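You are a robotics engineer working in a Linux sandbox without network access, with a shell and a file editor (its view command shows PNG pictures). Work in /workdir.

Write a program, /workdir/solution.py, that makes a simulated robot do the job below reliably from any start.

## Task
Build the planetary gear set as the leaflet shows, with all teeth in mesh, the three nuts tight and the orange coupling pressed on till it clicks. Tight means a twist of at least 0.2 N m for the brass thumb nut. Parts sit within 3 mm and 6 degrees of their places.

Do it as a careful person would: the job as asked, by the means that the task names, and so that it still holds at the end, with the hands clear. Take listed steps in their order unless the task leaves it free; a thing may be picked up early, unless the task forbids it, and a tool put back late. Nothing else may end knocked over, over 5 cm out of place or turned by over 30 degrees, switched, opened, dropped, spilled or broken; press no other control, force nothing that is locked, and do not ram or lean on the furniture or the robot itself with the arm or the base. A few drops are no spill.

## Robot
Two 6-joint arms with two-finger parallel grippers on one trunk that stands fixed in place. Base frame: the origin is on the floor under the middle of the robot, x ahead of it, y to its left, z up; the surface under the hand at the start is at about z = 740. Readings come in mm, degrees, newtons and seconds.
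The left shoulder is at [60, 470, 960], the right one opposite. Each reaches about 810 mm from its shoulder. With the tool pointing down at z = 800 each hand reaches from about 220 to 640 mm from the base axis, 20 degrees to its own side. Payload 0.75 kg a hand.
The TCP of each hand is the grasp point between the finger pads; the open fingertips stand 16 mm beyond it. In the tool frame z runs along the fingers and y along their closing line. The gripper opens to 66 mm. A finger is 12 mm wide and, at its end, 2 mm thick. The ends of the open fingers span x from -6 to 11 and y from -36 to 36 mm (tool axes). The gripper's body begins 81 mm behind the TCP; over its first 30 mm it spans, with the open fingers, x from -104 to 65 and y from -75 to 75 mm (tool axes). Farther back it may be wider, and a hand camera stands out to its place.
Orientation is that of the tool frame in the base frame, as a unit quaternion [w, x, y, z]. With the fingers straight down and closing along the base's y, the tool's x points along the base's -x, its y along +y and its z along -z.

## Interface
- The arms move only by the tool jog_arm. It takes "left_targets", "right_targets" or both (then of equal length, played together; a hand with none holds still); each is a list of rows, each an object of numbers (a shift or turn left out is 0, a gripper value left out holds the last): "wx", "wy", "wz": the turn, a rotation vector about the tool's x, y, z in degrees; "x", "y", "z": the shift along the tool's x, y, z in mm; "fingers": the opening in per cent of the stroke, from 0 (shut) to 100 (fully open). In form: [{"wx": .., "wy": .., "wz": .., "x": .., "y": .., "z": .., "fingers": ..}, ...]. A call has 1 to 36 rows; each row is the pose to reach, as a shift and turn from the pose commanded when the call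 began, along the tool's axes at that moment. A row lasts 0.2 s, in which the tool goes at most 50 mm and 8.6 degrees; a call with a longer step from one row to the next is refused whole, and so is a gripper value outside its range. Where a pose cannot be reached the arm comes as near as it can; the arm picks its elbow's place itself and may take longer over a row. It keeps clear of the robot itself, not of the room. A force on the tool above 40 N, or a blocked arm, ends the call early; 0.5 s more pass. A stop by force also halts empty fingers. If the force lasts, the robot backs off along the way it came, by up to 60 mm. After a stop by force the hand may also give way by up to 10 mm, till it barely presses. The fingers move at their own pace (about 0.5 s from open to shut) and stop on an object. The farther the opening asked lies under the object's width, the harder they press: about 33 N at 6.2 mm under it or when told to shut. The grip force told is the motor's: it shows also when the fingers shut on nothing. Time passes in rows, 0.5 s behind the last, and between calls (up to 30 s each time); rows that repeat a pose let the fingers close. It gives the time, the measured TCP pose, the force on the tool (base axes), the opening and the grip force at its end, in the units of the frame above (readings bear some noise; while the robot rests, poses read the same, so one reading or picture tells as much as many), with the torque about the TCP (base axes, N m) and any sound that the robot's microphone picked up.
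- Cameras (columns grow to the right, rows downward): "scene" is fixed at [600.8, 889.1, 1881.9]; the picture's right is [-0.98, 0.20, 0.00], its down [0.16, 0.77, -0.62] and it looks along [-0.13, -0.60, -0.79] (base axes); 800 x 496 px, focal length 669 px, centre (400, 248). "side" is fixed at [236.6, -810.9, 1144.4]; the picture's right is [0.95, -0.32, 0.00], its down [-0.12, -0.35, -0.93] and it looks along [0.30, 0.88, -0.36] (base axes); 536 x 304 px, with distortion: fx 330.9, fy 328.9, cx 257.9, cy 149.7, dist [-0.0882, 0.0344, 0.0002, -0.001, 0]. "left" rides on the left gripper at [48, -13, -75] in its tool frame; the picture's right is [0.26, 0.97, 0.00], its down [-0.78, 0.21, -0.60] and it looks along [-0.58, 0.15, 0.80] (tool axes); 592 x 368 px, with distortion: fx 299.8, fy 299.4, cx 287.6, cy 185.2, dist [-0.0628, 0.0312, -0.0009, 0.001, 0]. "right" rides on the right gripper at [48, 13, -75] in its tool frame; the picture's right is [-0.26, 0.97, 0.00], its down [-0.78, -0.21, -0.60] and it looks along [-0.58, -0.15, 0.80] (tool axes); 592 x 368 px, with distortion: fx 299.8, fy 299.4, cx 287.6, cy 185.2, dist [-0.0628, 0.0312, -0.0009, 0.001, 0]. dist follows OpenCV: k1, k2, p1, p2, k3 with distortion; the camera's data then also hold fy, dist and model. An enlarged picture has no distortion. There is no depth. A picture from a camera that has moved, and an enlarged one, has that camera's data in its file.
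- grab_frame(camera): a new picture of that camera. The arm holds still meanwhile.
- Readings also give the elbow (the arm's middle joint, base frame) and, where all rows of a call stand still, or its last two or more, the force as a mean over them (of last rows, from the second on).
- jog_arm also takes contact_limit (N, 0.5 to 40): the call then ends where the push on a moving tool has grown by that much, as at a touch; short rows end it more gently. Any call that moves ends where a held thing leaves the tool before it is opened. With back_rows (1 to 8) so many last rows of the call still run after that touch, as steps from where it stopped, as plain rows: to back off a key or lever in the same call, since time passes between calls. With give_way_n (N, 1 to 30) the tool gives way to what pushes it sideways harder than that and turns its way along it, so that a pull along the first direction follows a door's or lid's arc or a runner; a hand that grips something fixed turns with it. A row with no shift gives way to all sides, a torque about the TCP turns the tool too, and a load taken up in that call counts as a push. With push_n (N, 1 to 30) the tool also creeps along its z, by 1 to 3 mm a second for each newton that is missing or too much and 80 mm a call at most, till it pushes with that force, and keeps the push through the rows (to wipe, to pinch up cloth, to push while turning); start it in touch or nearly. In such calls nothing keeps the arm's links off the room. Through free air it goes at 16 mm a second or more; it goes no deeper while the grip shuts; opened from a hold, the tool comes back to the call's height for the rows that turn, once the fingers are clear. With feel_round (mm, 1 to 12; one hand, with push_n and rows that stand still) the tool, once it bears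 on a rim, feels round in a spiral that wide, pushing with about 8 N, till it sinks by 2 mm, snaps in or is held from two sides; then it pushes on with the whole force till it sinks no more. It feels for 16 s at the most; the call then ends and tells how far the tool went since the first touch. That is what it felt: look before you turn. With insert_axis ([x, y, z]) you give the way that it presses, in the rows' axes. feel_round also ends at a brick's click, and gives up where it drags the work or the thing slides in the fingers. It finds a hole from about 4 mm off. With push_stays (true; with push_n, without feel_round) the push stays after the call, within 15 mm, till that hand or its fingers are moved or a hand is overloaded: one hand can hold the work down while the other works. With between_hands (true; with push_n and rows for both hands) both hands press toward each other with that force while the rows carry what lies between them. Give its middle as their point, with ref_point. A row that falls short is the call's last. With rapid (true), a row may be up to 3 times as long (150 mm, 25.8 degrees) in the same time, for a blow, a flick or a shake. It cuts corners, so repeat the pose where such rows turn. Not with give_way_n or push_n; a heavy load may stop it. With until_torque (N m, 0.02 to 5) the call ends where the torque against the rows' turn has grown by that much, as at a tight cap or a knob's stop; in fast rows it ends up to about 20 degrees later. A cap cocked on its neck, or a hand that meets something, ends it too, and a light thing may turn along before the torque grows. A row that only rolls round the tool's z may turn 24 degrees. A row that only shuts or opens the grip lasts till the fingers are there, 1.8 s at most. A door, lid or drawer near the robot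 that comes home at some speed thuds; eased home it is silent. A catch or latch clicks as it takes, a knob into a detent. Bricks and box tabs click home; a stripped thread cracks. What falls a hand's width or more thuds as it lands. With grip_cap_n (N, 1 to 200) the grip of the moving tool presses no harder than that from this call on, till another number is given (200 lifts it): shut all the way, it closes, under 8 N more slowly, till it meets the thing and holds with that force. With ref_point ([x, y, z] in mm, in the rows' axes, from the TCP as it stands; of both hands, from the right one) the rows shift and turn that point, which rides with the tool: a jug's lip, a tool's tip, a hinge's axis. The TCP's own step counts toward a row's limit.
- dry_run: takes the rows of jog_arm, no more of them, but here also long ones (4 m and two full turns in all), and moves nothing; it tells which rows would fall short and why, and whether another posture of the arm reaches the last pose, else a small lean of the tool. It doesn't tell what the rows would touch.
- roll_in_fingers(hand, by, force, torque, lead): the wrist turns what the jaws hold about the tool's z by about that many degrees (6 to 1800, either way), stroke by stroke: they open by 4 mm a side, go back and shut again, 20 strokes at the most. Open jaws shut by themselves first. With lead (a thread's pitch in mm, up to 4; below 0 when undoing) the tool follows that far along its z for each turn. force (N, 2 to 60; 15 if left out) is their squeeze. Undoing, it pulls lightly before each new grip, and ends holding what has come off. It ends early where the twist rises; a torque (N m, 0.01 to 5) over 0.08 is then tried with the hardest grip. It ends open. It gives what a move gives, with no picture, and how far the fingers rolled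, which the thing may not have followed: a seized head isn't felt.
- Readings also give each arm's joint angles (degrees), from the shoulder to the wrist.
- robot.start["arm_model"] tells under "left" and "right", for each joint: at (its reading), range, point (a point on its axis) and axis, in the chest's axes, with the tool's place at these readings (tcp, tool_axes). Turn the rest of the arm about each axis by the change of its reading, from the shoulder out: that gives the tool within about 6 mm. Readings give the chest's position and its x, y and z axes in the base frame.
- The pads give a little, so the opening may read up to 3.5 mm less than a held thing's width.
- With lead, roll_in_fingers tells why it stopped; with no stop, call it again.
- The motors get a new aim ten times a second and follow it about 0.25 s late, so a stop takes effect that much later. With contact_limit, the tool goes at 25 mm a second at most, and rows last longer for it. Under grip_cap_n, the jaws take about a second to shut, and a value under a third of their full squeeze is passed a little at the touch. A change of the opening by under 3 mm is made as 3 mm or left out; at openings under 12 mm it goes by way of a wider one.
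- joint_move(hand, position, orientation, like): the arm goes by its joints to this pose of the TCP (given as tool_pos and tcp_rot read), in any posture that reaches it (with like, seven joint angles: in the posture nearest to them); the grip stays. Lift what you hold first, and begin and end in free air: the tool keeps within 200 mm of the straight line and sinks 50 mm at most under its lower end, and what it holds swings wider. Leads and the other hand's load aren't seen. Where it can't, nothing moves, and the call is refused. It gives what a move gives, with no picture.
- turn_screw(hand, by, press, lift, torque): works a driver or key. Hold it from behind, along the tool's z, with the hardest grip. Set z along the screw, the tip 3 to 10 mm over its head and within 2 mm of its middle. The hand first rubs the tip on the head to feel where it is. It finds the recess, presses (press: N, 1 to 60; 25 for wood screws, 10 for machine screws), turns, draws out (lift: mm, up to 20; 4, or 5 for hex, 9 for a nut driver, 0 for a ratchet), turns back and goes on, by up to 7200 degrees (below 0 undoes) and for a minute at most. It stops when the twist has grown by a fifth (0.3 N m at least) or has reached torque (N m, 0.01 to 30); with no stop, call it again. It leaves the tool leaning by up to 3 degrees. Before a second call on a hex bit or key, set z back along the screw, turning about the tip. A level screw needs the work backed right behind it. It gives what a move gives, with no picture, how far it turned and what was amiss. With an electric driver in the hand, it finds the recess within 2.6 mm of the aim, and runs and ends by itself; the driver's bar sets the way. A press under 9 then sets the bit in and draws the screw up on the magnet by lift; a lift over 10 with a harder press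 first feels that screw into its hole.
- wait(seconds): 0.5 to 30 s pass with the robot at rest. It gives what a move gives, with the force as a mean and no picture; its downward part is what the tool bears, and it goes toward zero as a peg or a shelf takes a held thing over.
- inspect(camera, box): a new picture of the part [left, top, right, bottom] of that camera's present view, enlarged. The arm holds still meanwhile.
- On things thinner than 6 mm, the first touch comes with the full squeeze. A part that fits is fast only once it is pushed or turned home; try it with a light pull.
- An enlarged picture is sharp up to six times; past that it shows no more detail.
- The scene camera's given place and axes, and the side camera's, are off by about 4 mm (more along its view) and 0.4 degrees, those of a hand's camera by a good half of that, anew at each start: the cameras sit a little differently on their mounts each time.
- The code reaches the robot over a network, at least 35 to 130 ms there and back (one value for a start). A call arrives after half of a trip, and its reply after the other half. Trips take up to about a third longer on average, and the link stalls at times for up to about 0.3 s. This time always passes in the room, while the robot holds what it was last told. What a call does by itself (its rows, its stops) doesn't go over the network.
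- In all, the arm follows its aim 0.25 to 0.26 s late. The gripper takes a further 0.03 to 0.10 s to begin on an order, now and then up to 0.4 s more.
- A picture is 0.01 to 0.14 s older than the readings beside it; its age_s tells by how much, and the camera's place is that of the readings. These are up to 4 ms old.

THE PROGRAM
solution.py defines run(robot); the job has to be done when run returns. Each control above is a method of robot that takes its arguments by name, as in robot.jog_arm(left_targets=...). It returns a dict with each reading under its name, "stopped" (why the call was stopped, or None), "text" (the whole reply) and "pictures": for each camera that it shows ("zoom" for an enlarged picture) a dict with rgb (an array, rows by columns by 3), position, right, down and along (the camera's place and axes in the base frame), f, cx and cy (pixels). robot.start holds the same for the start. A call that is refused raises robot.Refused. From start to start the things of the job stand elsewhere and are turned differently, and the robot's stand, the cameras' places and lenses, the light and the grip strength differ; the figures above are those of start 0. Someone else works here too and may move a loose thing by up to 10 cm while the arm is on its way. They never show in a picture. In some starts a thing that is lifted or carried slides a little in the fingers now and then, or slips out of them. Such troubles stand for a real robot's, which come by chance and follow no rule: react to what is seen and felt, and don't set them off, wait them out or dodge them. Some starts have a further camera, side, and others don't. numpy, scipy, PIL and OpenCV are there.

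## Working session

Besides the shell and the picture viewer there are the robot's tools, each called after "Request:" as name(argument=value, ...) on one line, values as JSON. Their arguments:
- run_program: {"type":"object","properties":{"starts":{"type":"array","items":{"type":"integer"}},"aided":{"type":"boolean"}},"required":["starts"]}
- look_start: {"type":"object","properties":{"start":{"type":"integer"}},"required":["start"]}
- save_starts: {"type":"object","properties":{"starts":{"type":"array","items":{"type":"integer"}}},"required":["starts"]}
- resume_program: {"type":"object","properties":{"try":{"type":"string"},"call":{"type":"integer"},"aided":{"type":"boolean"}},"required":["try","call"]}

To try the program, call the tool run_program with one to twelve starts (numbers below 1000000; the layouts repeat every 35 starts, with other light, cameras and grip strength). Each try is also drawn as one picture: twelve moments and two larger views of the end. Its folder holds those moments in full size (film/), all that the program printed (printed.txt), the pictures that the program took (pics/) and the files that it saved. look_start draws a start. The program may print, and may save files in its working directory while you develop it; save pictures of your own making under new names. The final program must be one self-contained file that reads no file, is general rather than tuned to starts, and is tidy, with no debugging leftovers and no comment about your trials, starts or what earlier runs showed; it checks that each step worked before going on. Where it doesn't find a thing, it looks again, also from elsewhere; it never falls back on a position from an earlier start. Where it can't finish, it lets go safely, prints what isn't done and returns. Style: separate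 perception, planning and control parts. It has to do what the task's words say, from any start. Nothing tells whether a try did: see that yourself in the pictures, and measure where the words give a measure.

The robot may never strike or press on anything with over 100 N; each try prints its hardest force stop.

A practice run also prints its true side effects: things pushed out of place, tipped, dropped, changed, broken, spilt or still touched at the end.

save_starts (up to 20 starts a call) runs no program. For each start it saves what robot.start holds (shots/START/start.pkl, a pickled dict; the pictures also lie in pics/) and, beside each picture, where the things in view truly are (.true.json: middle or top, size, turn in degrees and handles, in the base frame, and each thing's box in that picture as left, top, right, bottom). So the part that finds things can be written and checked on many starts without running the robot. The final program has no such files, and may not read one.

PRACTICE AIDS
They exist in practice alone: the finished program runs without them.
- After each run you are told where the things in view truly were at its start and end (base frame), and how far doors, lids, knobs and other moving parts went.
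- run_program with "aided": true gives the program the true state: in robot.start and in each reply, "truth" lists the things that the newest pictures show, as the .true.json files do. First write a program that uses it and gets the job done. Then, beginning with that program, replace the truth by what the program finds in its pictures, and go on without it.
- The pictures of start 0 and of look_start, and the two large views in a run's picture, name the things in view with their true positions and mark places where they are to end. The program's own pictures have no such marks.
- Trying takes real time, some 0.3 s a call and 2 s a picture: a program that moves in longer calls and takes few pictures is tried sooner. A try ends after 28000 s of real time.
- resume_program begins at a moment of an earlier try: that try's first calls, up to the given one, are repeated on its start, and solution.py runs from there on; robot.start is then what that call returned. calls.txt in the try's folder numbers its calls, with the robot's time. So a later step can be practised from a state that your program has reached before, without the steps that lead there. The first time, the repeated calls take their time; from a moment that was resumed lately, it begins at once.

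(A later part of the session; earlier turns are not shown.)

Request:
run_program(starts=[113,114,115,116,117,118,119,120,122,125,141,145])

```text
start 113: the program ran to its end; ended at 1580 s after 1046 calls; force stops 4, the hardest at 40 N; side effects: none; picture: runs/053_start113/film.png
truly, at the start (base frame, mm): gear housing middle [447.0, 3.0, 790.0], turned -88.0 degrees; large bearing middle [308.0, -9.0, 746.0], turned 106.0 degrees; planet carrier middle [725.0, 218.0, 762.0], turned 172.0 degrees; planet pin middle [603.0, 233.0, 756.0], turned 167.0 degrees; bronze bush middle [270.0, 96.0, 749.0], turned 109.0 degrees; planet gear middle [290.0, 361.0, 748.0], turned 3.0 degrees; planet pin middle [568.0, 65.0, 756.0], turned 91.0 degrees; bronze bush middle [321.0, 162.0, 749.0], turned 172.0 degrees; planet gear middle [516.0, 460.0, 748.0], turned 7.0 degrees; planet pin middle [511.0, 129.0, 756.0], turned 42.0 degrees; bronze bush middle [384.0, 188.0, 749.0], turned 34.0 degrees; planet gear middle [464.0, 154.0, 748.0], turned 158.0 degrees; ring gear middle [532.0, -184.0, 749.0], turned -92.0 degrees; sun gear shaft middle [320.0, -81.0, 775.0], turned 176.0 degrees; carrier top middle [508.0, -423.0, 745.0], turned -48.0 degrees; housing cover middle [355.0, -201.0, 756.0], turned -97.0 degrees
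truly, at the end (base frame, mm): gear housing middle [403.0, 140.0, 790.0], turned -88.0 degrees; large bearing middle [403.0, 137.0, 776.0], turned 127.0 degrees; planet carrier middle [397.0, 132.0, 793.0], turned -140.0 degrees; planet pin middle [379.0, 117.0, 802.0], turned 147.0 degrees; bronze bush middle [379.0, 118.0, 803.0], turned 136.0 degrees; planet gear middle [379.0, 117.0, 804.0], turned 19.0 degrees; planet pin middle [398.0, 166.0, 802.0], turned 100.0 degrees; bronze bush middle [398.0, 166.0, 803.0], turned 178.0 degrees; planet gear middle [431.0, 126.0, 804.0], turned -29.0 degrees; planet pin middle [431.0, 126.0, 802.0], turned 49.0 degrees; bronze bush middle [431.0, 126.0, 803.0], turned 31.0 degrees; planet gear middle [398.0, 166.0, 804.0], turned 163.0 degrees; ring gear middle [402.0, 146.0, 803.0], turned -88.0 degrees; sun gear shaft middle [403.0, 136.0, 831.0], turned -156.0 degrees; carrier top middle [410.0, 133.0, 816.0], turned -21.0 degrees; housing cover middle [403.0, 147.0, 828.0], turned -88.0 degrees
Trying again: the planet gear slipped out of the fingers.
Trying again: the carrier top caught on its way in.
Trying again: the small bearing is not where it was.
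The gear set is built.

start 114: the program ran to its end; ended at 1220 s after 815 calls; force stops 0; side effects: none; picture: runs/053_start114/film.png
truly, at the start (base frame, mm): gear housing middle [505.0, 217.0, 790.0], turned 93.0 degrees; large bearing middle [287.0, 228.0, 746.0], turned 103.0 degrees; planet carrier middle [653.0, 601.0, 762.0], turned -29.0 degrees; planet pin middle [402.0, 633.0, 756.0], turned 156.0 degrees; bronze bush middle [371.0, 292.0, 749.0], turned 52.0 degrees; planet gear middle [288.0, 440.0, 748.0], turned 147.0 degrees; planet pin middle [323.0, 642.0, 756.0], turned -147.0 degrees; bronze bush middle [321.0, 520.0, 749.0], turned -85.0 degrees; planet gear middle [508.0, 362.0, 748.0], turned 103.0 degrees; planet pin middle [412.0, 543.0, 756.0], turned -3.0 degrees; bronze bush middle [372.0, 486.0, 749.0], turned -36.0 degrees; planet gear middle [641.0, 503.0, 748.0], turned -27.0 degrees; ring gear middle [529.0, 24.0, 749.0], turned 3.0 degrees; sun gear shaft middle [425.0, 450.0, 775.0], turned 169.0 degrees; carrier top middle [677.0, -109.0, 745.0], turned 144.0 degrees; housing cover middle [346.0, 15.0, 756.0], turned -103.0 degrees
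truly, at the end (base frame, mm): gear housing middle [505.0, 217.0, 790.0], turned 93.0 degrees; large bearing middle [505.0, 221.0, 776.0], turned 123.0 degrees; planet carrier middle [506.0, 214.0, 793.0], turned -86.0 degrees; planet pin middle [530.0, 238.0, 802.0], turned 77.0 degrees; planet gear middle [530.0, 238.0, 804.0], turned 164.0 degrees; bronze bush middle [531.0, 238.0, 803.0], turned -151.0 degrees; planet gear middle [479.0, 235.0, 804.0], turned 91.0 degrees; planet pin middle [478.0, 235.0, 802.0], turned -45.0 degrees; bronze bush middle [479.0, 235.0, 803.0], turned -67.0 degrees; planet gear middle [507.0, 191.0, 804.0], turned -100.0 degrees; ring gear middle [496.0, 226.0, 803.0], turned -27.0 degrees; sun gear shaft middle [505.0, 222.0, 831.0], turned 143.0 degrees; carrier top middle [506.0, 214.0, 816.0], turned -87.0 degrees; housing cover middle [496.0, 226.0, 828.0], turned -27.0 degrees; small bearing middle [505.0, 222.0, 844.0], turned -2.0 degrees; brass thumb nut middle [446.0, 251.0, 838.0], turned -161.0 degrees
Trying again: the thumb nut is not where it was.
The gear set is built.

start 115: the program ran to its end; ended at 1587 s after 1029 calls; force stops 6, the hardest at 40 N; side effects: none; picture: runs/053_start115/film.png
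truly, at the start (base frame, mm): gear housing middle [472.0, 23.0, 790.0], turned -86.0 degrees; large bearing middle [438.0, 204.0, 746.0], turned 54.0 degrees; planet carrier middle [717.0, 413.0, 762.0], turned 180.0 degrees; planet pin middle [606.0, 47.0, 756.0], turned 14.0 degrees; bronze bush middle [635.0, 357.0, 749.0], turned 129.0 degrees; planet gear middle [342.0, 119.0, 748.0], turned 43.0 degrees; planet pin middle [448.0, 296.0, 756.0], turned 42.0 degrees; bronze bush middle [641.0, 267.0, 749.0], turned 144.0 degrees; planet gear middle [327.0, 40.0, 748.0], turned 138.0 degrees; planet pin middle [635.0, 30.0, 756.0], turned -104.0 degrees; bronze bush middle [487.0, 516.0, 749.0], turned -110.0 degrees; planet gear middle [416.0, 407.0, 748.0], turned -51.0 degrees; ring gear middle [512.0, -171.0, 749.0], turned 172.0 degrees; sun gear shaft middle [271.0, 149.0, 775.0], turned -106.0 degrees; carrier top middle [444.0, -366.0, 745.0], turned 107.0 degrees; housing cover middle [330.0, -160.0, 756.0], turned -84.0 degrees
truly, at the end (base frame, mm): gear housing middle [386.0, 140.0, 790.0], turned -87.0 degrees; large bearing middle [386.0, 136.0, 776.0], turned 47.0 degrees; planet carrier middle [385.0, 143.0, 793.0], turned 95.0 degrees; planet pin middle [383.0, 166.0, 803.0], turned -35.0 degrees; bronze bush middle [383.0, 165.0, 803.0], turned 111.0 degrees; planet gear middle [413.0, 123.0, 804.0], turned 55.0 degrees; planet pin middle [413.0, 123.0, 802.0], turned 21.0 degrees; bronze bush middle [361.0, 118.0, 803.0], turned 103.0 degrees; planet gear middle [361.0, 119.0, 804.0], turned 175.0 degrees; planet pin middle [361.0, 119.0, 803.0], turned -41.0 degrees; planet gear middle [383.0, 165.0, 804.0], turned -89.0 degrees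; ring gear middle [385.0, 146.0, 803.0], turned -87.0 degrees; sun gear shaft middle [386.0, 136.0, 831.0], turned -107.0 degrees; carrier top middle [379.0, 132.0, 816.0], turned -145.0 degrees; housing cover middle [385.0, 146.0, 828.0], turned -87.0 degrees; small bearing middle [386.0, 136.0, 844.0], turned 118.0 degrees
Trying again: the planet gear does not sit in its place.
Trying again: the ring gear slipped out of the fingers.
Trying again: the ring gear does not sit in its place.
The gear set is built.

start 116: the program ran to its end; ended at 1351 s after 892 calls; force stops 1, the hardest at 40 N; side effects: none; picture: runs/053_start116/film.png
truly, at the start (base frame, mm): gear housing middle [485.0, 154.0, 790.0], turned -90.0 degrees; large bearing middle [446.0, 497.0, 746.0], turned 9.0 degrees; planet carrier middle [341.0, 597.0, 762.0], turned 70.0 degrees; planet pin middle [593.0, 365.0, 756.0], turned -38.0 degrees; bronze bush middle [369.0, 159.0, 749.0], turned -1.0 degrees; planet gear middle [325.0, 511.0, 748.0], turned 30.0 degrees; planet pin middle [587.0, 200.0, 756.0], turned 141.0 degrees; bronze bush middle [626.0, 114.0, 749.0], turned -24.0 degrees; planet gear middle [295.0, 236.0, 748.0], turned -74.0 degrees; planet pin middle [396.0, 413.0, 756.0], turned 60.0 degrees; bronze bush middle [342.0, 457.0, 749.0], turned -28.0 degrees; planet gear middle [481.0, 338.0, 748.0], turned 71.0 degrees; ring gear middle [537.0, -40.0, 749.0], turned -87.0 degrees; sun gear shaft middle [310.0, 170.0, 775.0], turned 167.0 degrees; carrier top middle [599.0, -205.0, 745.0], turned 79.0 degrees; housing cover middle [358.0, -73.0, 756.0], turned -93.0 degrees
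truly, at the end (base frame, mm): gear housing middle [453.0, 175.0, 790.0], turned -90.0 degrees; large bearing middle [453.0, 171.0, 776.0], turned -31.0 degrees; planet carrier middle [459.0, 168.0, 793.0], turned -20.0 degrees; planet pin middle [447.0, 200.0, 802.0], turned -71.0 degrees; bronze bush middle [480.0, 161.0, 803.0], turned 61.0 degrees; planet gear middle [430.0, 152.0, 804.0], turned 35.0 degrees; planet pin middle [429.0, 152.0, 802.0], turned 123.0 degrees; bronze bush middle [429.0, 152.0, 803.0], turned -46.0 degrees; planet gear middle [480.0, 161.0, 804.0], turned -61.0 degrees; planet pin middle [480.0, 161.0, 802.0], turned 59.0 degrees; bronze bush middle [447.0, 201.0, 803.0], turned -65.0 degrees; planet gear middle [447.0, 200.0, 804.0], turned 33.0 degrees; ring gear middle [453.0, 180.0, 803.0], turned -90.0 degrees; sun gear shaft middle [452.0, 171.0, 831.0], turned -171.0 degrees; carrier top middle [451.0, 179.0, 816.0], turned 100.0 degrees; housing cover middle [452.0, 181.0, 828.0], turned -90.0 degrees
Trying again: the planet pin is not where it was.
Trying again: the bronze bush is not where it was.
Trying again: the housing cover is not where it was.
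Trying again: the ring gear is not where it was.
Trying again: the housing cover slipped out of the fingers.
The gear set is built.

start 117: the program ran to its end; ended at 1296 s after 845 calls; force stops 4, the hardest at 40 N; side effects: none; picture: runs/053_start117/film.png
truly, at the start (base frame, mm): gear housing middle [522.0, 156.0, 790.0], turned 19.0 degrees; large bearing middle [390.0, 464.0, 746.0], turned -174.0 degrees; planet carrier middle [688.0, 446.0, 762.0], turned -130.0 degrees; planet pin middle [489.0, 462.0, 756.0], turned 152.0 degrees; bronze bush middle [281.0, 344.0, 749.0], turned -68.0 degrees; planet gear middle [313.0, 217.0, 748.0], turned -81.0 degrees; planet pin middle [425.0, 411.0, 756.0], turned -173.0 degrees; bronze bush middle [323.0, 418.0, 749.0], turned -96.0 degrees; planet gear middle [333.0, 332.0, 748.0], turned 21.0 degrees; planet pin middle [295.0, 166.0, 756.0], turned 43.0 degrees; bronze bush middle [579.0, 576.0, 749.0], turned 81.0 degrees; planet gear middle [414.0, 536.0, 748.0], turned 150.0 degrees; ring gear middle [506.0, -44.0, 749.0], turned -90.0 degrees; sun gear shaft middle [278.0, 65.0, 775.0], turned 63.0 degrees; carrier top middle [501.0, -190.0, 745.0], turned 16.0 degrees; housing cover middle [355.0, -65.0, 756.0], turned -90.0 degrees
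truly, at the end (base frame, mm): gear housing middle [456.0, 192.0, 790.0], turned 15.0 degrees; large bearing middle [460.0, 192.0, 776.0], turned 153.0 degrees; planet carrier middle [453.0, 190.0, 793.0], turned -165.0 degrees; planet pin middle [482.0, 171.0, 802.0], turned 117.0 degrees; bronze bush middle [432.0, 184.0, 803.0], turned -60.0 degrees; planet gear middle [468.0, 221.0, 804.0], turned -81.0 degrees; planet pin middle [431.0, 184.0, 802.0], turned 176.0 degrees; bronze bush middle [468.0, 221.0, 803.0], turned -99.0 degrees; planet gear middle [432.0, 185.0, 804.0], turned 14.0 degrees; planet gear middle [481.0, 171.0, 804.0], turned 111.0 degrees; ring gear middle [450.0, 190.0, 803.0], turned 15.0 degrees; sun gear shaft middle [460.0, 192.0, 831.0], turned 88.0 degrees; carrier top middle [462.0, 199.0, 816.0], turned 76.0 degrees; housing cover middle [463.0, 202.0, 828.0], turned -105.0 degrees; small bearing middle [460.0, 192.0, 844.0], turned 25.0 degrees; brass thumb nut middle [477.0, 256.0, 838.0], turned 159.0 degrees
Trying again: the fingers missed the thumb nut.
The gear set is built.

start 118: the program ran to its end; ended at 1528 s after 1008 calls; force stops 0; side effects: none; picture: runs/053_start118/film.png
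truly, at the start (base frame, mm): gear housing middle [506.0, 130.0, 790.0], turned 89.0 degrees; large bearing middle [337.0, 349.0, 746.0], turned -33.0 degrees; planet carrier middle [638.0, 389.0, 765.0], turned 142.0 degrees; planet pin middle [609.0, 273.0, 756.0], turned 87.0 degrees; bronze bush middle [385.0, 276.0, 749.0], turned -67.0 degrees; planet gear middle [496.0, 602.0, 748.0], turned 77.0 degrees; planet pin middle [662.0, 192.0, 756.0], turned -179.0 degrees; bronze bush middle [539.0, 254.0, 749.0], turned -69.0 degrees; planet gear middle [337.0, 511.0, 748.0], turned 57.0 degrees; planet pin middle [614.0, 230.0, 756.0], turned 41.0 degrees; bronze bush middle [376.0, 216.0, 749.0], turned 119.0 degrees; planet gear middle [403.0, 429.0, 748.0], turned 120.0 degrees; ring gear middle [575.0, -35.0, 749.0], turned -90.0 degrees; sun gear shaft middle [518.0, 315.0, 775.0], turned 97.0 degrees; carrier top middle [674.0, -180.0, 745.0], turned -36.0 degrees; housing cover middle [404.0, -109.0, 756.0], turned 23.0 degrees
truly, at the end (base frame, mm): gear housing middle [485.0, 168.0, 790.0], turned 89.0 degrees; large bearing middle [485.0, 172.0, 776.0], turned -45.0 degrees; planet carrier middle [479.0, 175.0, 793.0], turned 154.0 degrees; planet pin middle [459.0, 185.0, 802.0], turned 75.0 degrees; bronze bush middle [487.0, 141.0, 803.0], turned -104.0 degrees; planet gear middle [487.0, 141.0, 804.0], turned 10.0 degrees; planet pin middle [488.0, 141.0, 802.0], turned 177.0 degrees; bronze bush middle [459.0, 185.0, 803.0], turned -81.0 degrees; planet gear middle [511.0, 188.0, 804.0], turned 59.0 degrees; planet pin middle [511.0, 188.0, 802.0], turned 52.0 degrees; bronze bush middle [511.0, 188.0, 803.0], turned 131.0 degrees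; planet gear middle [459.0, 185.0, 804.0], turned 82.0 degrees; ring gear middle [477.0, 177.0, 803.0], turned -31.0 degrees; sun gear shaft middle [485.0, 172.0, 831.0], turned 79.0 degrees; carrier top middle [492.0, 175.0, 816.0], turned 33.0 degrees; housing cover middle [485.0, 162.0, 828.0], turned 89.0 degrees
Trying again: the carrier top is not where it was.
Trying again: the housing cover caught on its way in.
The gear set is built.

start 119: the program ran to its end; ended at 1307 s after 833 calls; force stops 0; side effects: none; picture: runs/053_start119/film.png
truly, at the start (base frame, mm): gear housing middle [456.0, 91.0, 790.0], turned 83.0 degrees; large bearing middle [469.0, 314.0, 746.0], turned 87.0 degrees; planet carrier middle [578.0, 534.0, 762.0], turned 180.0 degrees; planet pin middle [317.0, 342.0, 756.0], turned -105.0 degrees; bronze bush middle [433.0, 380.0, 749.0], turned -28.0 degrees; planet gear middle [460.0, 560.0, 748.0], turned 174.0 degrees; planet pin middle [602.0, 188.0, 756.0], turned -23.0 degrees; bronze bush middle [685.0, 406.0, 749.0], turned -161.0 degrees; planet gear middle [374.0, 304.0, 748.0], turned -110.0 degrees; planet pin middle [402.0, 443.0, 756.0], turned -55.0 degrees; bronze bush middle [302.0, 383.0, 749.0], turned -179.0 degrees; planet gear middle [475.0, 437.0, 748.0], turned -178.0 degrees; ring gear middle [538.0, -135.0, 749.0], turned -61.0 degrees; sun gear shaft middle [292.0, 16.0, 775.0], turned 51.0 degrees; carrier top middle [610.0, -278.0, 745.0], turned -80.0 degrees; housing cover middle [355.0, -115.0, 756.0], turned -90.0 degrees
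truly, at the end (base frame, mm): gear housing middle [439.0, 113.0, 790.0], turned 84.0 degrees; large bearing middle [439.0, 117.0, 776.0], turned 64.0 degrees; planet carrier middle [433.0, 122.0, 793.0], turned 142.0 degrees; planet pin middle [466.0, 128.0, 802.0], turned -136.0 degrees; planet gear middle [415.0, 135.0, 804.0], turned 113.0 degrees; planet pin middle [435.0, 87.0, 802.0], turned -43.0 degrees; bronze bush middle [467.0, 128.0, 803.0], turned 148.0 degrees; planet gear middle [467.0, 127.0, 804.0], turned -82.0 degrees; planet pin middle [415.0, 135.0, 802.0], turned -93.0 degrees; bronze bush middle [435.0, 87.0, 803.0], turned 141.0 degrees; planet gear middle [434.0, 87.0, 804.0], turned 138.0 degrees; ring gear middle [431.0, 122.0, 803.0], turned -36.0 degrees; sun gear shaft middle [438.0, 117.0, 831.0], turned 75.0 degrees; carrier top middle [445.0, 120.0, 816.0], turned 22.0 degrees; housing cover middle [431.0, 123.0, 828.0], turned -36.0 degrees; small bearing middle [439.0, 117.0, 844.0], turned 36.0 degrees
The gear set is built.

start 120: the program ran to its end; ended at 1579 s after 970 calls; force stops 16, the hardest at 51 N; side effects: none; picture: runs/053_start120/film.png
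truly, at the start (base frame, mm): gear housing middle [538.0, 95.0, 790.0], turned -87.0 degrees; large bearing middle [732.0, 420.0, 746.0], turned -34.0 degrees; planet carrier middle [483.0, 564.0, 762.0], turned 124.0 degrees; planet pin middle [371.0, 168.0, 756.0], turned -131.0 degrees; bronze bush middle [691.0, 157.0, 749.0], turned 3.0 degrees; planet gear middle [393.0, 58.0, 748.0], turned 38.0 degrees; planet pin middle [481.0, 365.0, 756.0], turned -168.0 degrees; bronze bush middle [734.0, 349.0, 749.0], turned 104.0 degrees; planet gear middle [472.0, 438.0, 748.0], turned 157.0 degrees; planet pin middle [594.0, 273.0, 756.0], turned -40.0 degrees; bronze bush middle [485.0, 287.0, 749.0], turned 5.0 degrees; planet gear middle [603.0, 556.0, 748.0], turned -82.0 degrees; ring gear middle [653.0, -111.0, 749.0], turned 179.0 degrees; sun gear shaft middle [418.0, 347.0, 775.0], turned 137.0 degrees; carrier top middle [562.0, -302.0, 745.0], turned -79.0 degrees; housing cover middle [439.0, -108.0, 756.0], turned -94.0 degrees
truly, at the end (base frame, mm): gear housing middle [472.0, 216.0, 790.0], turned -90.0 degrees; large bearing middle [471.0, 212.0, 776.0], turned -62.0 degrees; planet carrier middle [472.0, 220.0, 793.0], turned 86.0 degrees; planet pin middle [473.0, 243.0, 802.0], turned -175.0 degrees; bronze bush middle [473.0, 243.0, 803.0], turned 44.0 degrees; planet gear middle [474.0, 243.0, 804.0], turned 35.0 degrees; planet pin middle [445.0, 200.0, 802.0], turned -173.0 degrees; bronze bush middle [445.0, 200.0, 803.0], turned 48.0 degrees; planet gear middle [496.0, 197.0, 804.0], turned 132.0 degrees; planet pin middle [497.0, 196.0, 802.0], turned -59.0 degrees; bronze bush middle [496.0, 196.0, 803.0], turned -6.0 degrees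; planet gear middle [445.0, 200.0, 804.0], turned -108.0 degrees; ring gear middle [472.0, 222.0, 803.0], turned -91.0 degrees; sun gear shaft middle [472.0, 213.0, 831.0], turned 113.0 degrees; carrier top middle [478.0, 209.0, 816.0], turned -34.0 degrees; housing cover middle [472.0, 222.0, 828.0], turned -90.0 degrees
Trying again: the ring gear caught on its way in.
Trying again: the housing cover slipped out of the fingers.
The gear set is built.

start 122: the program ran to its end; ended at 1341 s after 861 calls; force stops 1, the hardest at 40 N; side effects: none; picture: runs/053_start122/film.png
truly, at the start (base frame, mm): gear housing middle [486.0, -68.0, 790.0], turned -85.0 degrees; large bearing middle [467.0, 224.0, 746.0], turned -5.0 degrees; planet carrier middle [530.0, 403.0, 762.0], turned 24.0 degrees; planet pin middle [331.0, 178.0, 756.0], turned 66.0 degrees; bronze bush middle [442.0, 352.0, 749.0], turned -84.0 degrees; planet gear middle [460.0, 153.0, 748.0], turned -14.0 degrees; planet pin middle [382.0, 88.0, 756.0], turned 49.0 degrees; bronze bush middle [281.0, 199.0, 749.0], turned -99.0 degrees; planet gear middle [400.0, 151.0, 748.0], turned -47.0 degrees; planet pin middle [374.0, 28.0, 756.0], turned -47.0 degrees; bronze bush middle [258.0, -50.0, 749.0], turned -179.0 degrees; planet gear middle [291.0, 120.0, 748.0], turned -30.0 degrees; ring gear middle [502.0, -495.0, 749.0], turned 179.0 degrees; sun gear shaft middle [608.0, -42.0, 775.0], turned -171.0 degrees; carrier top middle [357.0, -495.0, 745.0], turned -70.0 degrees; housing cover middle [479.0, -310.0, 756.0], turned -122.0 degrees
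truly, at the end (base frame, mm): gear housing middle [450.0, -136.0, 790.0], turned -83.0 degrees; large bearing middle [451.0, -140.0, 776.0], turned -63.0 degrees; planet carrier middle [458.0, -143.0, 793.0], turned -26.0 degrees; planet pin middle [478.0, -153.0, 802.0], turned 44.0 degrees; bronze bush middle [478.0, -153.0, 803.0], turned -130.0 degrees; planet gear middle [478.0, -153.0, 804.0], turned -105.0 degrees; planet pin middle [449.0, -110.0, 802.0], turned 27.0 degrees; bronze bush middle [449.0, -110.0, 803.0], turned -123.0 degrees; planet gear middle [449.0, -110.0, 804.0], turned -55.0 degrees; planet pin middle [426.0, -157.0, 802.0], turned -67.0 degrees; bronze bush middle [427.0, -157.0, 803.0], turned 178.0 degrees; planet gear middle [427.0, -157.0, 804.0], turned -57.0 degrees; ring gear middle [460.0, -144.0, 803.0], turned 157.0 degrees; sun gear shaft middle [451.0, -140.0, 831.0], turned -139.0 degrees; carrier top middle [458.0, -144.0, 816.0], turned -26.0 degrees; housing cover middle [449.0, -131.0, 828.0], turned -83.0 degrees
Trying again: the planet carrier is not where it was.
The gear set is built.

start 125: the program ran to its end; ended at 1625 s after 960 calls; force stops 1, the hardest at 40 N; side effects: none; picture: runs/053_start125/film.png
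truly, at the start (base frame, mm): gear housing middle [492.0, 167.0, 790.0], turned -87.0 degrees; large bearing middle [467.0, 314.0, 746.0], turned -84.0 degrees; planet carrier middle [670.0, 489.0, 762.0], turned -42.0 degrees; planet pin middle [283.0, 199.0, 756.0], turned 170.0 degrees; bronze bush middle [311.0, 391.0, 749.0], turned 162.0 degrees; planet gear middle [485.0, 569.0, 748.0], turned -170.0 degrees; planet pin middle [570.0, 282.0, 756.0], turned 132.0 degrees; bronze bush middle [548.0, 580.0, 749.0], turned 126.0 degrees; planet gear middle [293.0, 538.0, 748.0], turned -150.0 degrees; planet pin middle [635.0, 222.0, 756.0], turned -3.0 degrees; bronze bush middle [667.0, 400.0, 749.0], turned -121.0 degrees; planet gear middle [357.0, 255.0, 748.0], turned 32.0 degrees; ring gear middle [532.0, -20.0, 749.0], turned -81.0 degrees; sun gear shaft middle [362.0, 416.0, 775.0], turned -106.0 degrees; carrier top middle [521.0, -176.0, 745.0], turned 46.0 degrees; housing cover middle [341.0, -44.0, 756.0], turned -55.0 degrees
truly, at the end (base frame, mm): gear housing middle [451.0, 188.0, 790.0], turned -88.0 degrees; large bearing middle [447.0, 188.0, 781.0], turned -75.0 degrees; planet carrier middle [455.0, 179.0, 795.0], turned -52.0 degrees; planet pin middle [465.0, 210.0, 809.0], turned 139.0 degrees; bronze bush middle [487.0, 177.0, 782.0], turned 103.0 degrees; planet gear middle [485.0, 569.0, 748.0], turned -170.0 degrees; planet pin middle [472.0, 151.0, 797.0], turned 19.0 degrees; bronze bush middle [481.0, 202.0, 781.0], turned 157.0 degrees; planet gear middle [293.0, 538.0, 748.0], turned -150.0 degrees; planet pin middle [424.0, 178.0, 811.0], turned -65.0 degrees; bronze bush middle [481.0, 172.0, 799.0], turned -144.0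 degrees; planet gear middle [286.0, 260.0, 748.0], turned 17.0 degrees; ring gear middle [532.0, -20.0, 749.0], turned -81.0 degrees; sun gear shaft middle [362.0, 416.0, 775.0], turned -106.0 degrees; carrier top middle [521.0, -176.0, 745.0], turned 46.0 degrees; housing cover middle [341.0, -44.0, 756.0], turned -55.0 degrees
Trying again: the bronze bush caught on its way in.
Trying again: the bronze bush does not sit in its place.
Trying again: the bronze bush caught on its way in.
Trying again: the bronze bush caught on its way in.
Trying again: the bronze bush caught on its way in.
Trying again: the bronze bush caught on its way in.
Trying again: the bronze bush caught on its way in.
Trying again: the bronze bush does not sit in its place.
Trying again: the bronze bush does not sit in its place.
Trying again: the bronze bush does not sit in its place.
Stopping: no bronze bush was found standing.
Not mounted: bronze bush, planet gear, ring gear, sun gear shaft, carrier top, housing cover, small bearing, thumb nut, orange coupling.

start 141: the program ran to its end; ended at 1455 s after 891 calls; force stops 1, the hardest at 40 N; side effects: none; picture: runs/053_start141/film.png
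truly, at the start (base frame, mm): gear housing middle [481.0, 157.0, 790.0], turned -93.0 degrees; large bearing middle [362.0, 578.0, 746.0], turned -2.0 degrees; planet carrier middle [451.0, 393.0, 762.0], turned 17.0 degrees; planet pin middle [664.0, 554.0, 756.0], turned 63.0 degrees; bronze bush middle [634.0, 187.0, 749.0], turned 168.0 degrees; planet gear middle [376.0, 503.0, 748.0], turned 103.0 degrees; planet pin middle [592.0, 316.0, 756.0], turned -123.0 degrees; bronze bush middle [368.0, 384.0, 749.0], turned -138.0 degrees; planet gear middle [284.0, 470.0, 748.0], turned -98.0 degrees; planet pin middle [590.0, 162.0, 756.0], turned -52.0 degrees; bronze bush middle [363.0, 181.0, 749.0], turned 62.0 degrees; planet gear middle [353.0, 254.0, 748.0], turned 53.0 degrees; ring gear middle [546.0, -64.0, 749.0], turned 13.0 degrees; sun gear shaft middle [279.0, 390.0, 775.0], turned -138.0 degrees; carrier top middle [427.0, -276.0, 745.0], turned 95.0 degrees; housing cover middle [347.0, -86.0, 756.0], turned 148.0 degrees
truly, at the end (base frame, mm): gear housing middle [436.0, 191.0, 790.0], turned -93.0 degrees; large bearing middle [436.0, 187.0, 776.0], turned -58.0 degrees; planet carrier middle [442.0, 183.0, 793.0], turned -35.0 degrees; planet pin middle [408.0, 174.0, 802.0], turned -3.0 degrees; bronze bush middle [408.0, 175.0, 803.0], turned 139.0 degrees; planet gear middle [459.0, 170.0, 804.0], turned 55.0 degrees; planet pin middle [460.0, 170.0, 802.0], turned -136.0 degrees; bronze bush middle [460.0, 170.0, 803.0], turned -161.0 degrees; planet gear middle [408.0, 175.0, 804.0], turned -111.0 degrees; planet pin middle [438.0, 217.0, 802.0], turned -23.0 degrees; bronze bush middle [438.0, 216.0, 803.0], turned 85.0 degrees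; planet gear middle [438.0, 216.0, 804.0], turned 7.0 degrees; ring gear middle [444.0, 181.0, 803.0], turned 147.0 degrees; sun gear shaft middle [435.0, 187.0, 831.0], turned -151.0 degrees; carrier top middle [428.0, 184.0, 816.0], turned -155.0 degrees; housing cover middle [444.0, 182.0, 828.0], turned 147.0 degrees
The gear set is built.

start 145: the program ran to its end; ended at 1625 s after 1000 calls; force stops 17, the hardest at 40 N; side effects: none; picture: runs/053_start145/film.png
truly, at the start (base frame, mm): gear housing middle [516.0, -10.0, 790.0], turned -83.0 degrees; large bearing middle [455.0, 314.0, 746.0], turned -2.0 degrees; planet carrier middle [672.0, 276.0, 762.0], turned 14.0 degrees; planet pin middle [480.0, 255.0, 756.0], turned -140.0 degrees; bronze bush middle [367.0, 88.0, 749.0], turned 97.0 degrees; planet gear middle [397.0, 391.0, 748.0], turned 33.0 degrees; planet pin middle [373.0, 127.0, 756.0], turned 163.0 degrees; bronze bush middle [271.0, 133.0, 749.0], turned -154.0 degrees; planet gear middle [668.0, 378.0, 748.0], turned -21.0 degrees; planet pin middle [418.0, 229.0, 756.0], turned 178.0 degrees; bronze bush middle [614.0, 114.0, 749.0], turned 148.0 degrees; planet gear middle [350.0, 32.0, 748.0], turned -69.0 degrees; ring gear middle [555.0, -187.0, 749.0], turned -89.0 degrees; sun gear shaft middle [426.0, 177.0, 775.0], turned -133.0 degrees; carrier top middle [617.0, -370.0, 745.0], turned -102.0 degrees; housing cover middle [360.0, -264.0, 756.0], turned 79.0 degrees
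truly, at the end (base frame, mm): gear housing middle [399.0, -85.0, 790.0], turned -86.0 degrees; large bearing middle [399.0, -89.0, 776.0], turned -19.0 degrees; planet carrier middle [405.0, -93.0, 793.0], turned -32.0 degrees; planet pin middle [373.0, -103.0, 802.0], turned 175.0 degrees; bronze bush middle [400.0, -59.0, 803.0], turned 87.0 degrees; planet gear middle [425.0, -105.0, 804.0], turned -74.0 degrees; planet pin middle [400.0, -59.0, 802.0], turned 138.0 degrees; bronze bush middle [424.0, -105.0, 803.0], turned 168.0 degrees; planet gear middle [400.0, -59.0, 804.0], turned -75.0 degrees; planet pin middle [424.0, -105.0, 802.0], turned 157.0 degrees; bronze bush middle [372.0, -103.0, 803.0], turned 71.0 degrees; planet gear middle [372.0, -103.0, 804.0], turned -122.0 degrees; ring gear middle [399.0, -79.0, 803.0], turned -86.0 degrees; sun gear shaft middle [399.0, -89.0, 831.0], turned 178.0 degrees; carrier top middle [405.0, -93.0, 816.0], turned -32.0 degrees; housing cover middle [391.0, -94.0, 828.0], turned 34.0 degrees
Trying again: the planet gear is not where it was.
The gear set is built.
```

```bash
cd /workdir; ls runs | tail -15; wc -l src/*.py; grep -n "" runs/053_start125/printed.txt | tail -40
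```

```text
052_start123
052_start124
052_start134
053_start113
053_start114
053_start115
053_start116
053_start117
053_start118
053_start119
053_start120
053_start122
053_start125
053_start141
053_start145
   129 src/a_geometry.py
   115 src/b_kinematics.py
   160 src/c_shape.py
   206 src/d_parts.py
   273 src/e_fit.py
    42 src/f_calib.py
   179 src/g_find.py
   249 src/h_bench.py
   476 src/i_plan.py
   124 src/j_arm.py
   496 src/k_hand.py
   263 src/l_job.py
  2712 total
1:Trying again: the bronze bush caught on its way in.
2:Trying again: the bronze bush does not sit in its place.
3:Trying again: the bronze bush caught on its way in.
4:Trying again: the bronze bush caught on its way in.
5:Trying again: the bronze bush caught on its way in.
6:Trying again: the bronze bush caught on its way in.
7:Trying again: the bronze bush caught on its way in.
8:Trying again: the bronze bush does not sit in its place.
9:Trying again: the bronze bush does not sit in its place.
10:Trying again: the bronze bush does not sit in its place.
11:Stopping: no bronze bush was found standing.
12:Not mounted: bronze bush, planet gear, ring gear, sun gear shaft, carrier top, housing cover, small bearing, thumb nut, orange coupling.
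```

```bash
cd /workdir; cat dev/lg; wc -l runs/053_start125/log.txt; cut -c1-170 runs/053_start125/log.txt | grep -n -i -E "step|mount|bush|bearing|carrier" | head -80
```

```text
#!/bin/bash
# lg RUN_START FROM TO [exclude regex]
awk -v a=$2 -v b=$3 '$1>=a && $1<=b' /workdir/runs/$1/log.txt | grep -Ev "${4:-^$}" | sed -E 's/  +/ /g; s/\[ /[/g; s/ \]/]/g' | cut -c1-${W:-135}
589 runs/053_start125/log.txt
8:  20   44.2 identify (556 386) a9545 r136 parts block [-0.52, 0.54] | parts block 0.96 n70 planet carrier 0.28 n205 housing cover 0.27 n214 0.6s
9:  21   44.2 identify (673 498) a3471 r92 planet carrier [-0.19, 0.35] | planet carrier 0.80 n217 carrier top 0.35 n173 housing cover 0.26 n178 1.1s
10:  22   44.2 identify (472 316) a1486 r32 large bearing [-0.15, 0.29] | large bearing 0.87 n182 orange coupling 0.39 n107 planet pin 0.31 n82 2.2s
12:  24   44.2 identify (364 256) a929 r26 planet gear [-0.06, 0.14] | planet gear 0.89 n88 bronze bush 0.29 n106 thumb nut 0.27 n80 1.8s
14:  26   44.2 identify (672 397) a743 r23 bronze bush [0.2, -0.3] | bronze bush 0.77 n98 planet gear 0.36 n81 planet pin 0.35 n78 1.2s
15:  27   44.2 identify (318 390) a597 r20 bronze bush [0.21, -0.37] | bronze bush 0.80 n99 planet pin 0.46 n82 planet gear 0.32 n87 0.8s
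16:  28   44.2 identify (649 225) a474 r19 planet pin [-0.16, 0.3] | planet pin 0.82 n78 bronze bush 0.24 n99 thumb nut 0.22 n80 1.2s
19:  31   44.2 identify (667 467) a132 r14 None  | bronze bush 0.29 n56 thumb nut 0.29 n75 orange coupling 0.27 n81 0.6s
21:  34   55.4 identify (229 616) a24194 r190 None  | carrier top 0.15 n183 ring gear 0.09 n144 housing cover 0.06 n201 1.0s
22:  35   55.4 identify (780 654) a8414 r123 None  | carrier top 0.23 n127 ring gear 0.13 n168 housing cover 0.11 n215 0.6s
26:  39   55.4 identify (553 580) a646 r21 bronze bush [0.23, -0.36] | bronze bush 0.73 n99 planet pin 0.45 n82 thumb nut 0.29 n80 0.6s
29:  43   63.5 identify (363 -34) a6767 r121 housing cover [-0.45, 0.13] | housing cover 0.84 n125 carrier top 0.36 n115 0.8s
30:  44   63.5 identify (673 -314) a3939 r100 None  | carrier top 0.18 n109 0.1s
31:  45   63.5 identify (512 -168) a2475 r88 carrier top [-0.19, 0.36] | carrier top 0.89 n179 0.2s
41:  65  102.3 identify (301 -507) a11349 r104 None  | sun gear shaft 0.32 n131 planet carrier 0.28 n231 orange coupling 0.27 n107 1.4s
42:  66  102.3 identify (337 -232) a1521 r31 orange coupling [0.38, -0.23] | orange coupling 0.81 n104 planet pin 0.26 n82 large bearing 0.21 n182 0.6s
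43:  67  102.3 identify (402 -225) a1035 r28 small bearing [0.6, 0.05] | small bearing 0.87 n182 bronze bush 0.37 n101 planet gear 0.34 n87 0.5s
47:  73  113.7 identify (298 -76) a197 r26 None  | planet pin 0.32 n82 planet gear 0.28 n59 bronze bush 0.26 n56 0.2s
49:  76  118.3 identify (305 -70) a437 r56 None  | planet pin 0.33 n56 small bearing 0.26 n48 bronze bush 0.24 n57 0.3s
50:  77  118.3 identify (506 -207) a259 r24 None  | planet pin 0.37 n82 thumb nut 0.32 n80 bronze bush 0.30 n98 0.2s
76: 128  209.7 MOUNT left large bearing (475 316) cost 4.3 head -65 lean 0 -> (454 183)
85: 145  235.6 MOUNT left planet carrier (672 496) cost 3.1 head -13 lean 18 -> (454 183)
98: 165  264.9 MOUNT left planet pin (578 284) cost 0.0 head -20 lean 0 -> (480 168)
103: 176  281.8  align [-1.9 -1.1 14.  -0.3 -0.1 -0.3] asm 0.67 n132 [0.4 0.3 0. ] carrier 0.63 -179.6
104: 178  283.1  align [-0.8  0.4 12.4 -0.2  0.2  0. ] asm 0.69 n126 [0.3 0.  0.1] carrier 0.65 -179.2
106: 184  291.0   asm 0.75 n169 [ 0.1  0.1 -0.1] carrier 0.66 -180.0
108: 185  291.0 MOUNT left planet pin (290 200) cost 0.0 head -49 lean 0 -> (454 212)
113: 196  308.4  align [-0.9  1.6 13.  -0.   0.6 -0.1] asm 0.70 n163 [0.2 0.1 0.1] carrier 0.60 -179.1
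114: 198  309.7  align [-0.9  1.3 11.  -0.   0.6  0. ] asm 0.69 n161 [ 0.1 -0.   0.1] carrier 0.54 -178.9
115: 200  311.0  align [-0.3 -0.1  9.5 -0.2  0.   0. ] asm 0.69 n158 [ 0.2 -0.2  0.2] carrier 0.54 -179.4
117: 206  318.7   asm 0.74 n303 [-0.1  0.   0.3] carrier 0.67 -179.0
119: 207  318.7 MOUNT left planet pin (643 224) cost 2.1 head -23 lean 12 -> (428 166)
124: 219  338.2  align [-0.8  0.1 12.8  0.3  0.1 -0.1] asm 0.67 n159 [-0.   0.1 -0.3] carrier 0.71 -179.1
125: 221  339.3  align [-0.8  0.  11.1 -0.4  0.1 -0. ] asm 0.69 n159 [ 0.2 -0.  -0.1] carrier 0.71 -179.0
127: 227  346.9   asm 0.75 n216 [-0.1 -0.  -0.3] carrier 0.75 -179.2
129: 228  346.9 MOUNT left bronze bush (554 583) cost 0.3 head 13 lean 0 -> (481 168)
134: 238  365.9  align [ 0.   0.2 32.  -0.  -0.  -0.2] asm 0.68 n141 [ 0.3  0.2 -0. ] carrier 0.65 -179.5
147: 250  386.9 !! MISHAP the bronze bush caught on its way in
151: 258  401.3 MOUNT left bronze bush (470 329) cost 0.4 head -49 lean 0 -> (480 169)
156: 268  416.5  align [ 0.1 -2.5 31.1 -0.8  0.8 -0.1] asm 0.68 n136 [0.3 0.1 0.1] carrier 0.32 -177.5
157: 270  417.9  align [ 0.9  0.3 28.9 -0.2  0.4 -0.1] asm 0.67 n139 [ 0.1  0.2 -0. ] carrier 0.34 -177.1
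168: 285  440.3   asm 0.72 n179 [-0.2 -0.1 -0.1] carrier 0.37 -177.9
170: 288  444.2   asm 0.70 n239 [ 0.   0.  -0.1] carrier 0.39 -177.8
172: 291  449.6   asm 0.72 n249 [ 0.1  0.2 -0.2] carrier 0.35 -178.8
174: 292  449.6 !! MISHAP the bronze bush does not sit in its place
175: 292  449.6 SEARCH bronze bush
180: 304  469.8 identify (297 -2) a127 r16 None  | thumb nut 0.40 n36 bronze bush 0.31 n59 TOPPLED180 bronze bush 0.27 n48 0.4s
186: 315  492.3 identify (506 -200) a154 r18 None  | planet pin 0.37 n78 TOPPLED179 bronze bush 0.37 n105 thumb nut 0.35 n79 0.4s
188: 318  498.2 identify (743 643) a1628 r51 None  | TOPPLED104 bronze bush 0.34 n120 planet pin 0.22 n77 planet gear 0.18 n82 0.8s
190: 323  506.9 identify (705 -570) a388 r35 None  | orange coupling 0.25 n104 thumb nut 0.24 n80 TOPPLED104 bronze bush 0.24 n154 0.5s
192: 326  511.4 identify (499 -202) a143 r15 None  | planet gear 0.39 n84 thumb nut 0.35 n80 TOPPLED104 bronze bush 0.35 n114 0.5s
194: 329  515.9 identify (729 -570) a380 r53 None  | planet pin 0.42 n80 bronze bush 0.34 n99 TOPPLED179 bronze bush 0.34 n104 0.7s
195: 330  515.9 identify (707 -573) a73 r24 None  | thumb nut 0.31 n80 TOPPLED104 bronze bush 0.23 n117 bronze bush 0.21 n99 0.4s
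198: 335  525.1 identify (293 -507) a9895 r94 None  | orange coupling 0.30 n107 sun gear shaft 0.27 n133 planet carrier 0.24 n230 0.9s
199: 336  525.1 identify (235 -539) a37 r7 None  | planet pin 0.20 n80 bronze bush 0.19 n99 thumb nut 0.18 n80 0.2s
202: 342  534.5 identify (386 -563) a51 r13 None  | planet pin 0.19 n78 TOPPLED104 bronze bush 0.13 n117 bronze bush 0.11 n99 0.2s
204: 345  538.4 identify (508 -202) a275 r22 None  | TOPPLED105 bronze bush 0.48 n112 planet pin 0.38 n82 thumb nut 0.34 n79 0.5s
207: 348  542.4 identify (300 -68) a216 r35 None  | thumb nut 0.29 n23 planet pin 0.29 n72 bronze bush 0.26 n56 0.4s
211: 354  554.4 identify (302 -69) a253 r35 None  | TOPPLED105 bronze bush 0.44 n85 planet pin 0.28 n53 small bearing 0.26 n76 0.4s
214: 359  565.0 identify (500 -198) a408 r36 carrier top [-0.18, 0.32] | carrier top 0.70 n145 planet pin 0.47 n82 TOPPLED104 bronze bush 0.41 n115 0.6s
224: 380  608.2 identify (696 107) a57 r14 None  | planet pin 0.25 n78 thumb nut 0.22 n80 TOPPLED104 bronze bush 0.19 n117 0.2s
230: 391  630.5 identify (729 644) a718 r41 None  | TOPPLED104 bronze bush 0.29 n118 planet gear 0.16 n84 orange coupling 0.13 n107 0.5s
236: 399  650.2 MOUNT left bronze bush (319 393) cost 0.5 head -17 lean 0 -> (480 169)
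241: 409  667.8  align [-0.5 -0.1 30.1  0.7 -1.  -0.6] asm 0.66 n141 [0.4 0.2 0. ] carrier 0.35 -179.0
242: 411  669.3  align [-1.1 -0.2 28.9 -0.1  0.  -0.6] asm 0.67 n142 [0.1 0.  0.2] carrier 0.35 -178.5
243: 413  670.4  align [-0.2  0.5 27.3 -0.   0.1 -0.1] asm 0.65 n142 [0.4 0.6 0.1] carrier 0.39 -178.7
259: 428  697.1 !! MISHAP the bronze bush caught on its way in
263: 436  711.3 MOUNT left bronze bush (430 49) cost 0.3 head -49 lean 0 -> (480 170)
268: 447  724.8  align [-1.3  0.5 31.6 -0.   0.5 -0.1] asm 0.67 n141 [0.4 0.2 0. ] carrier 0.32 -177.7
269: 449  726.4  align [ 0.2 -0.2 29.5 -0.1  0.1  0.1] asm 0.66 n142 [0.3 0.4 0.1] carrier 0.34 -177.4
285: 464  754.0 !! MISHAP the bronze bush caught on its way in
290: 474  772.8 MOUNT left bronze bush (430 48) cost 0.3 head -64 lean 0 -> (480 170)
295: 485  789.5  align [-0.7  0.3 31.6  0.1  1.2  0.3] asm 0.65 n141 [0.1 0.2 0.1] carrier 0.37 -176.6
296: 487  791.0  align [-0.8 -0.  29.  -0.   0.2 -0. ] asm 0.66 n138 [ 0.2 -0.  -0. ] carrier 0.35 -175.9
312: 502  818.6 !! MISHAP the bronze bush caught on its way in
317: 512  837.0 MOUNT left bronze bush (581 248) cost 0.5 head 7 lean 0 -> (480 171)
322: 522  852.7  align [ 0.9 -1.  31.1  0.8 -1.3  0.2] asm 0.63 n141 [0.3 0.1 0. ] carrier 0.35 -175.6
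323: 524  854.4  align [-1.1 -0.3 29.4 -0.2  0.  -0. ] asm 0.64 n139 [0.1 0.2 0.1] carrier 0.32 -175.8
324: 526  855.7  align [ 0.2  0.6 29.3 -0.  -0.  -0. ] asm 0.64 n139 [ 0.3 -0.   0.2] carrier 0.29 -176.6
337: 538  877.4 !! MISHAP the bronze bush caught on its way in
```

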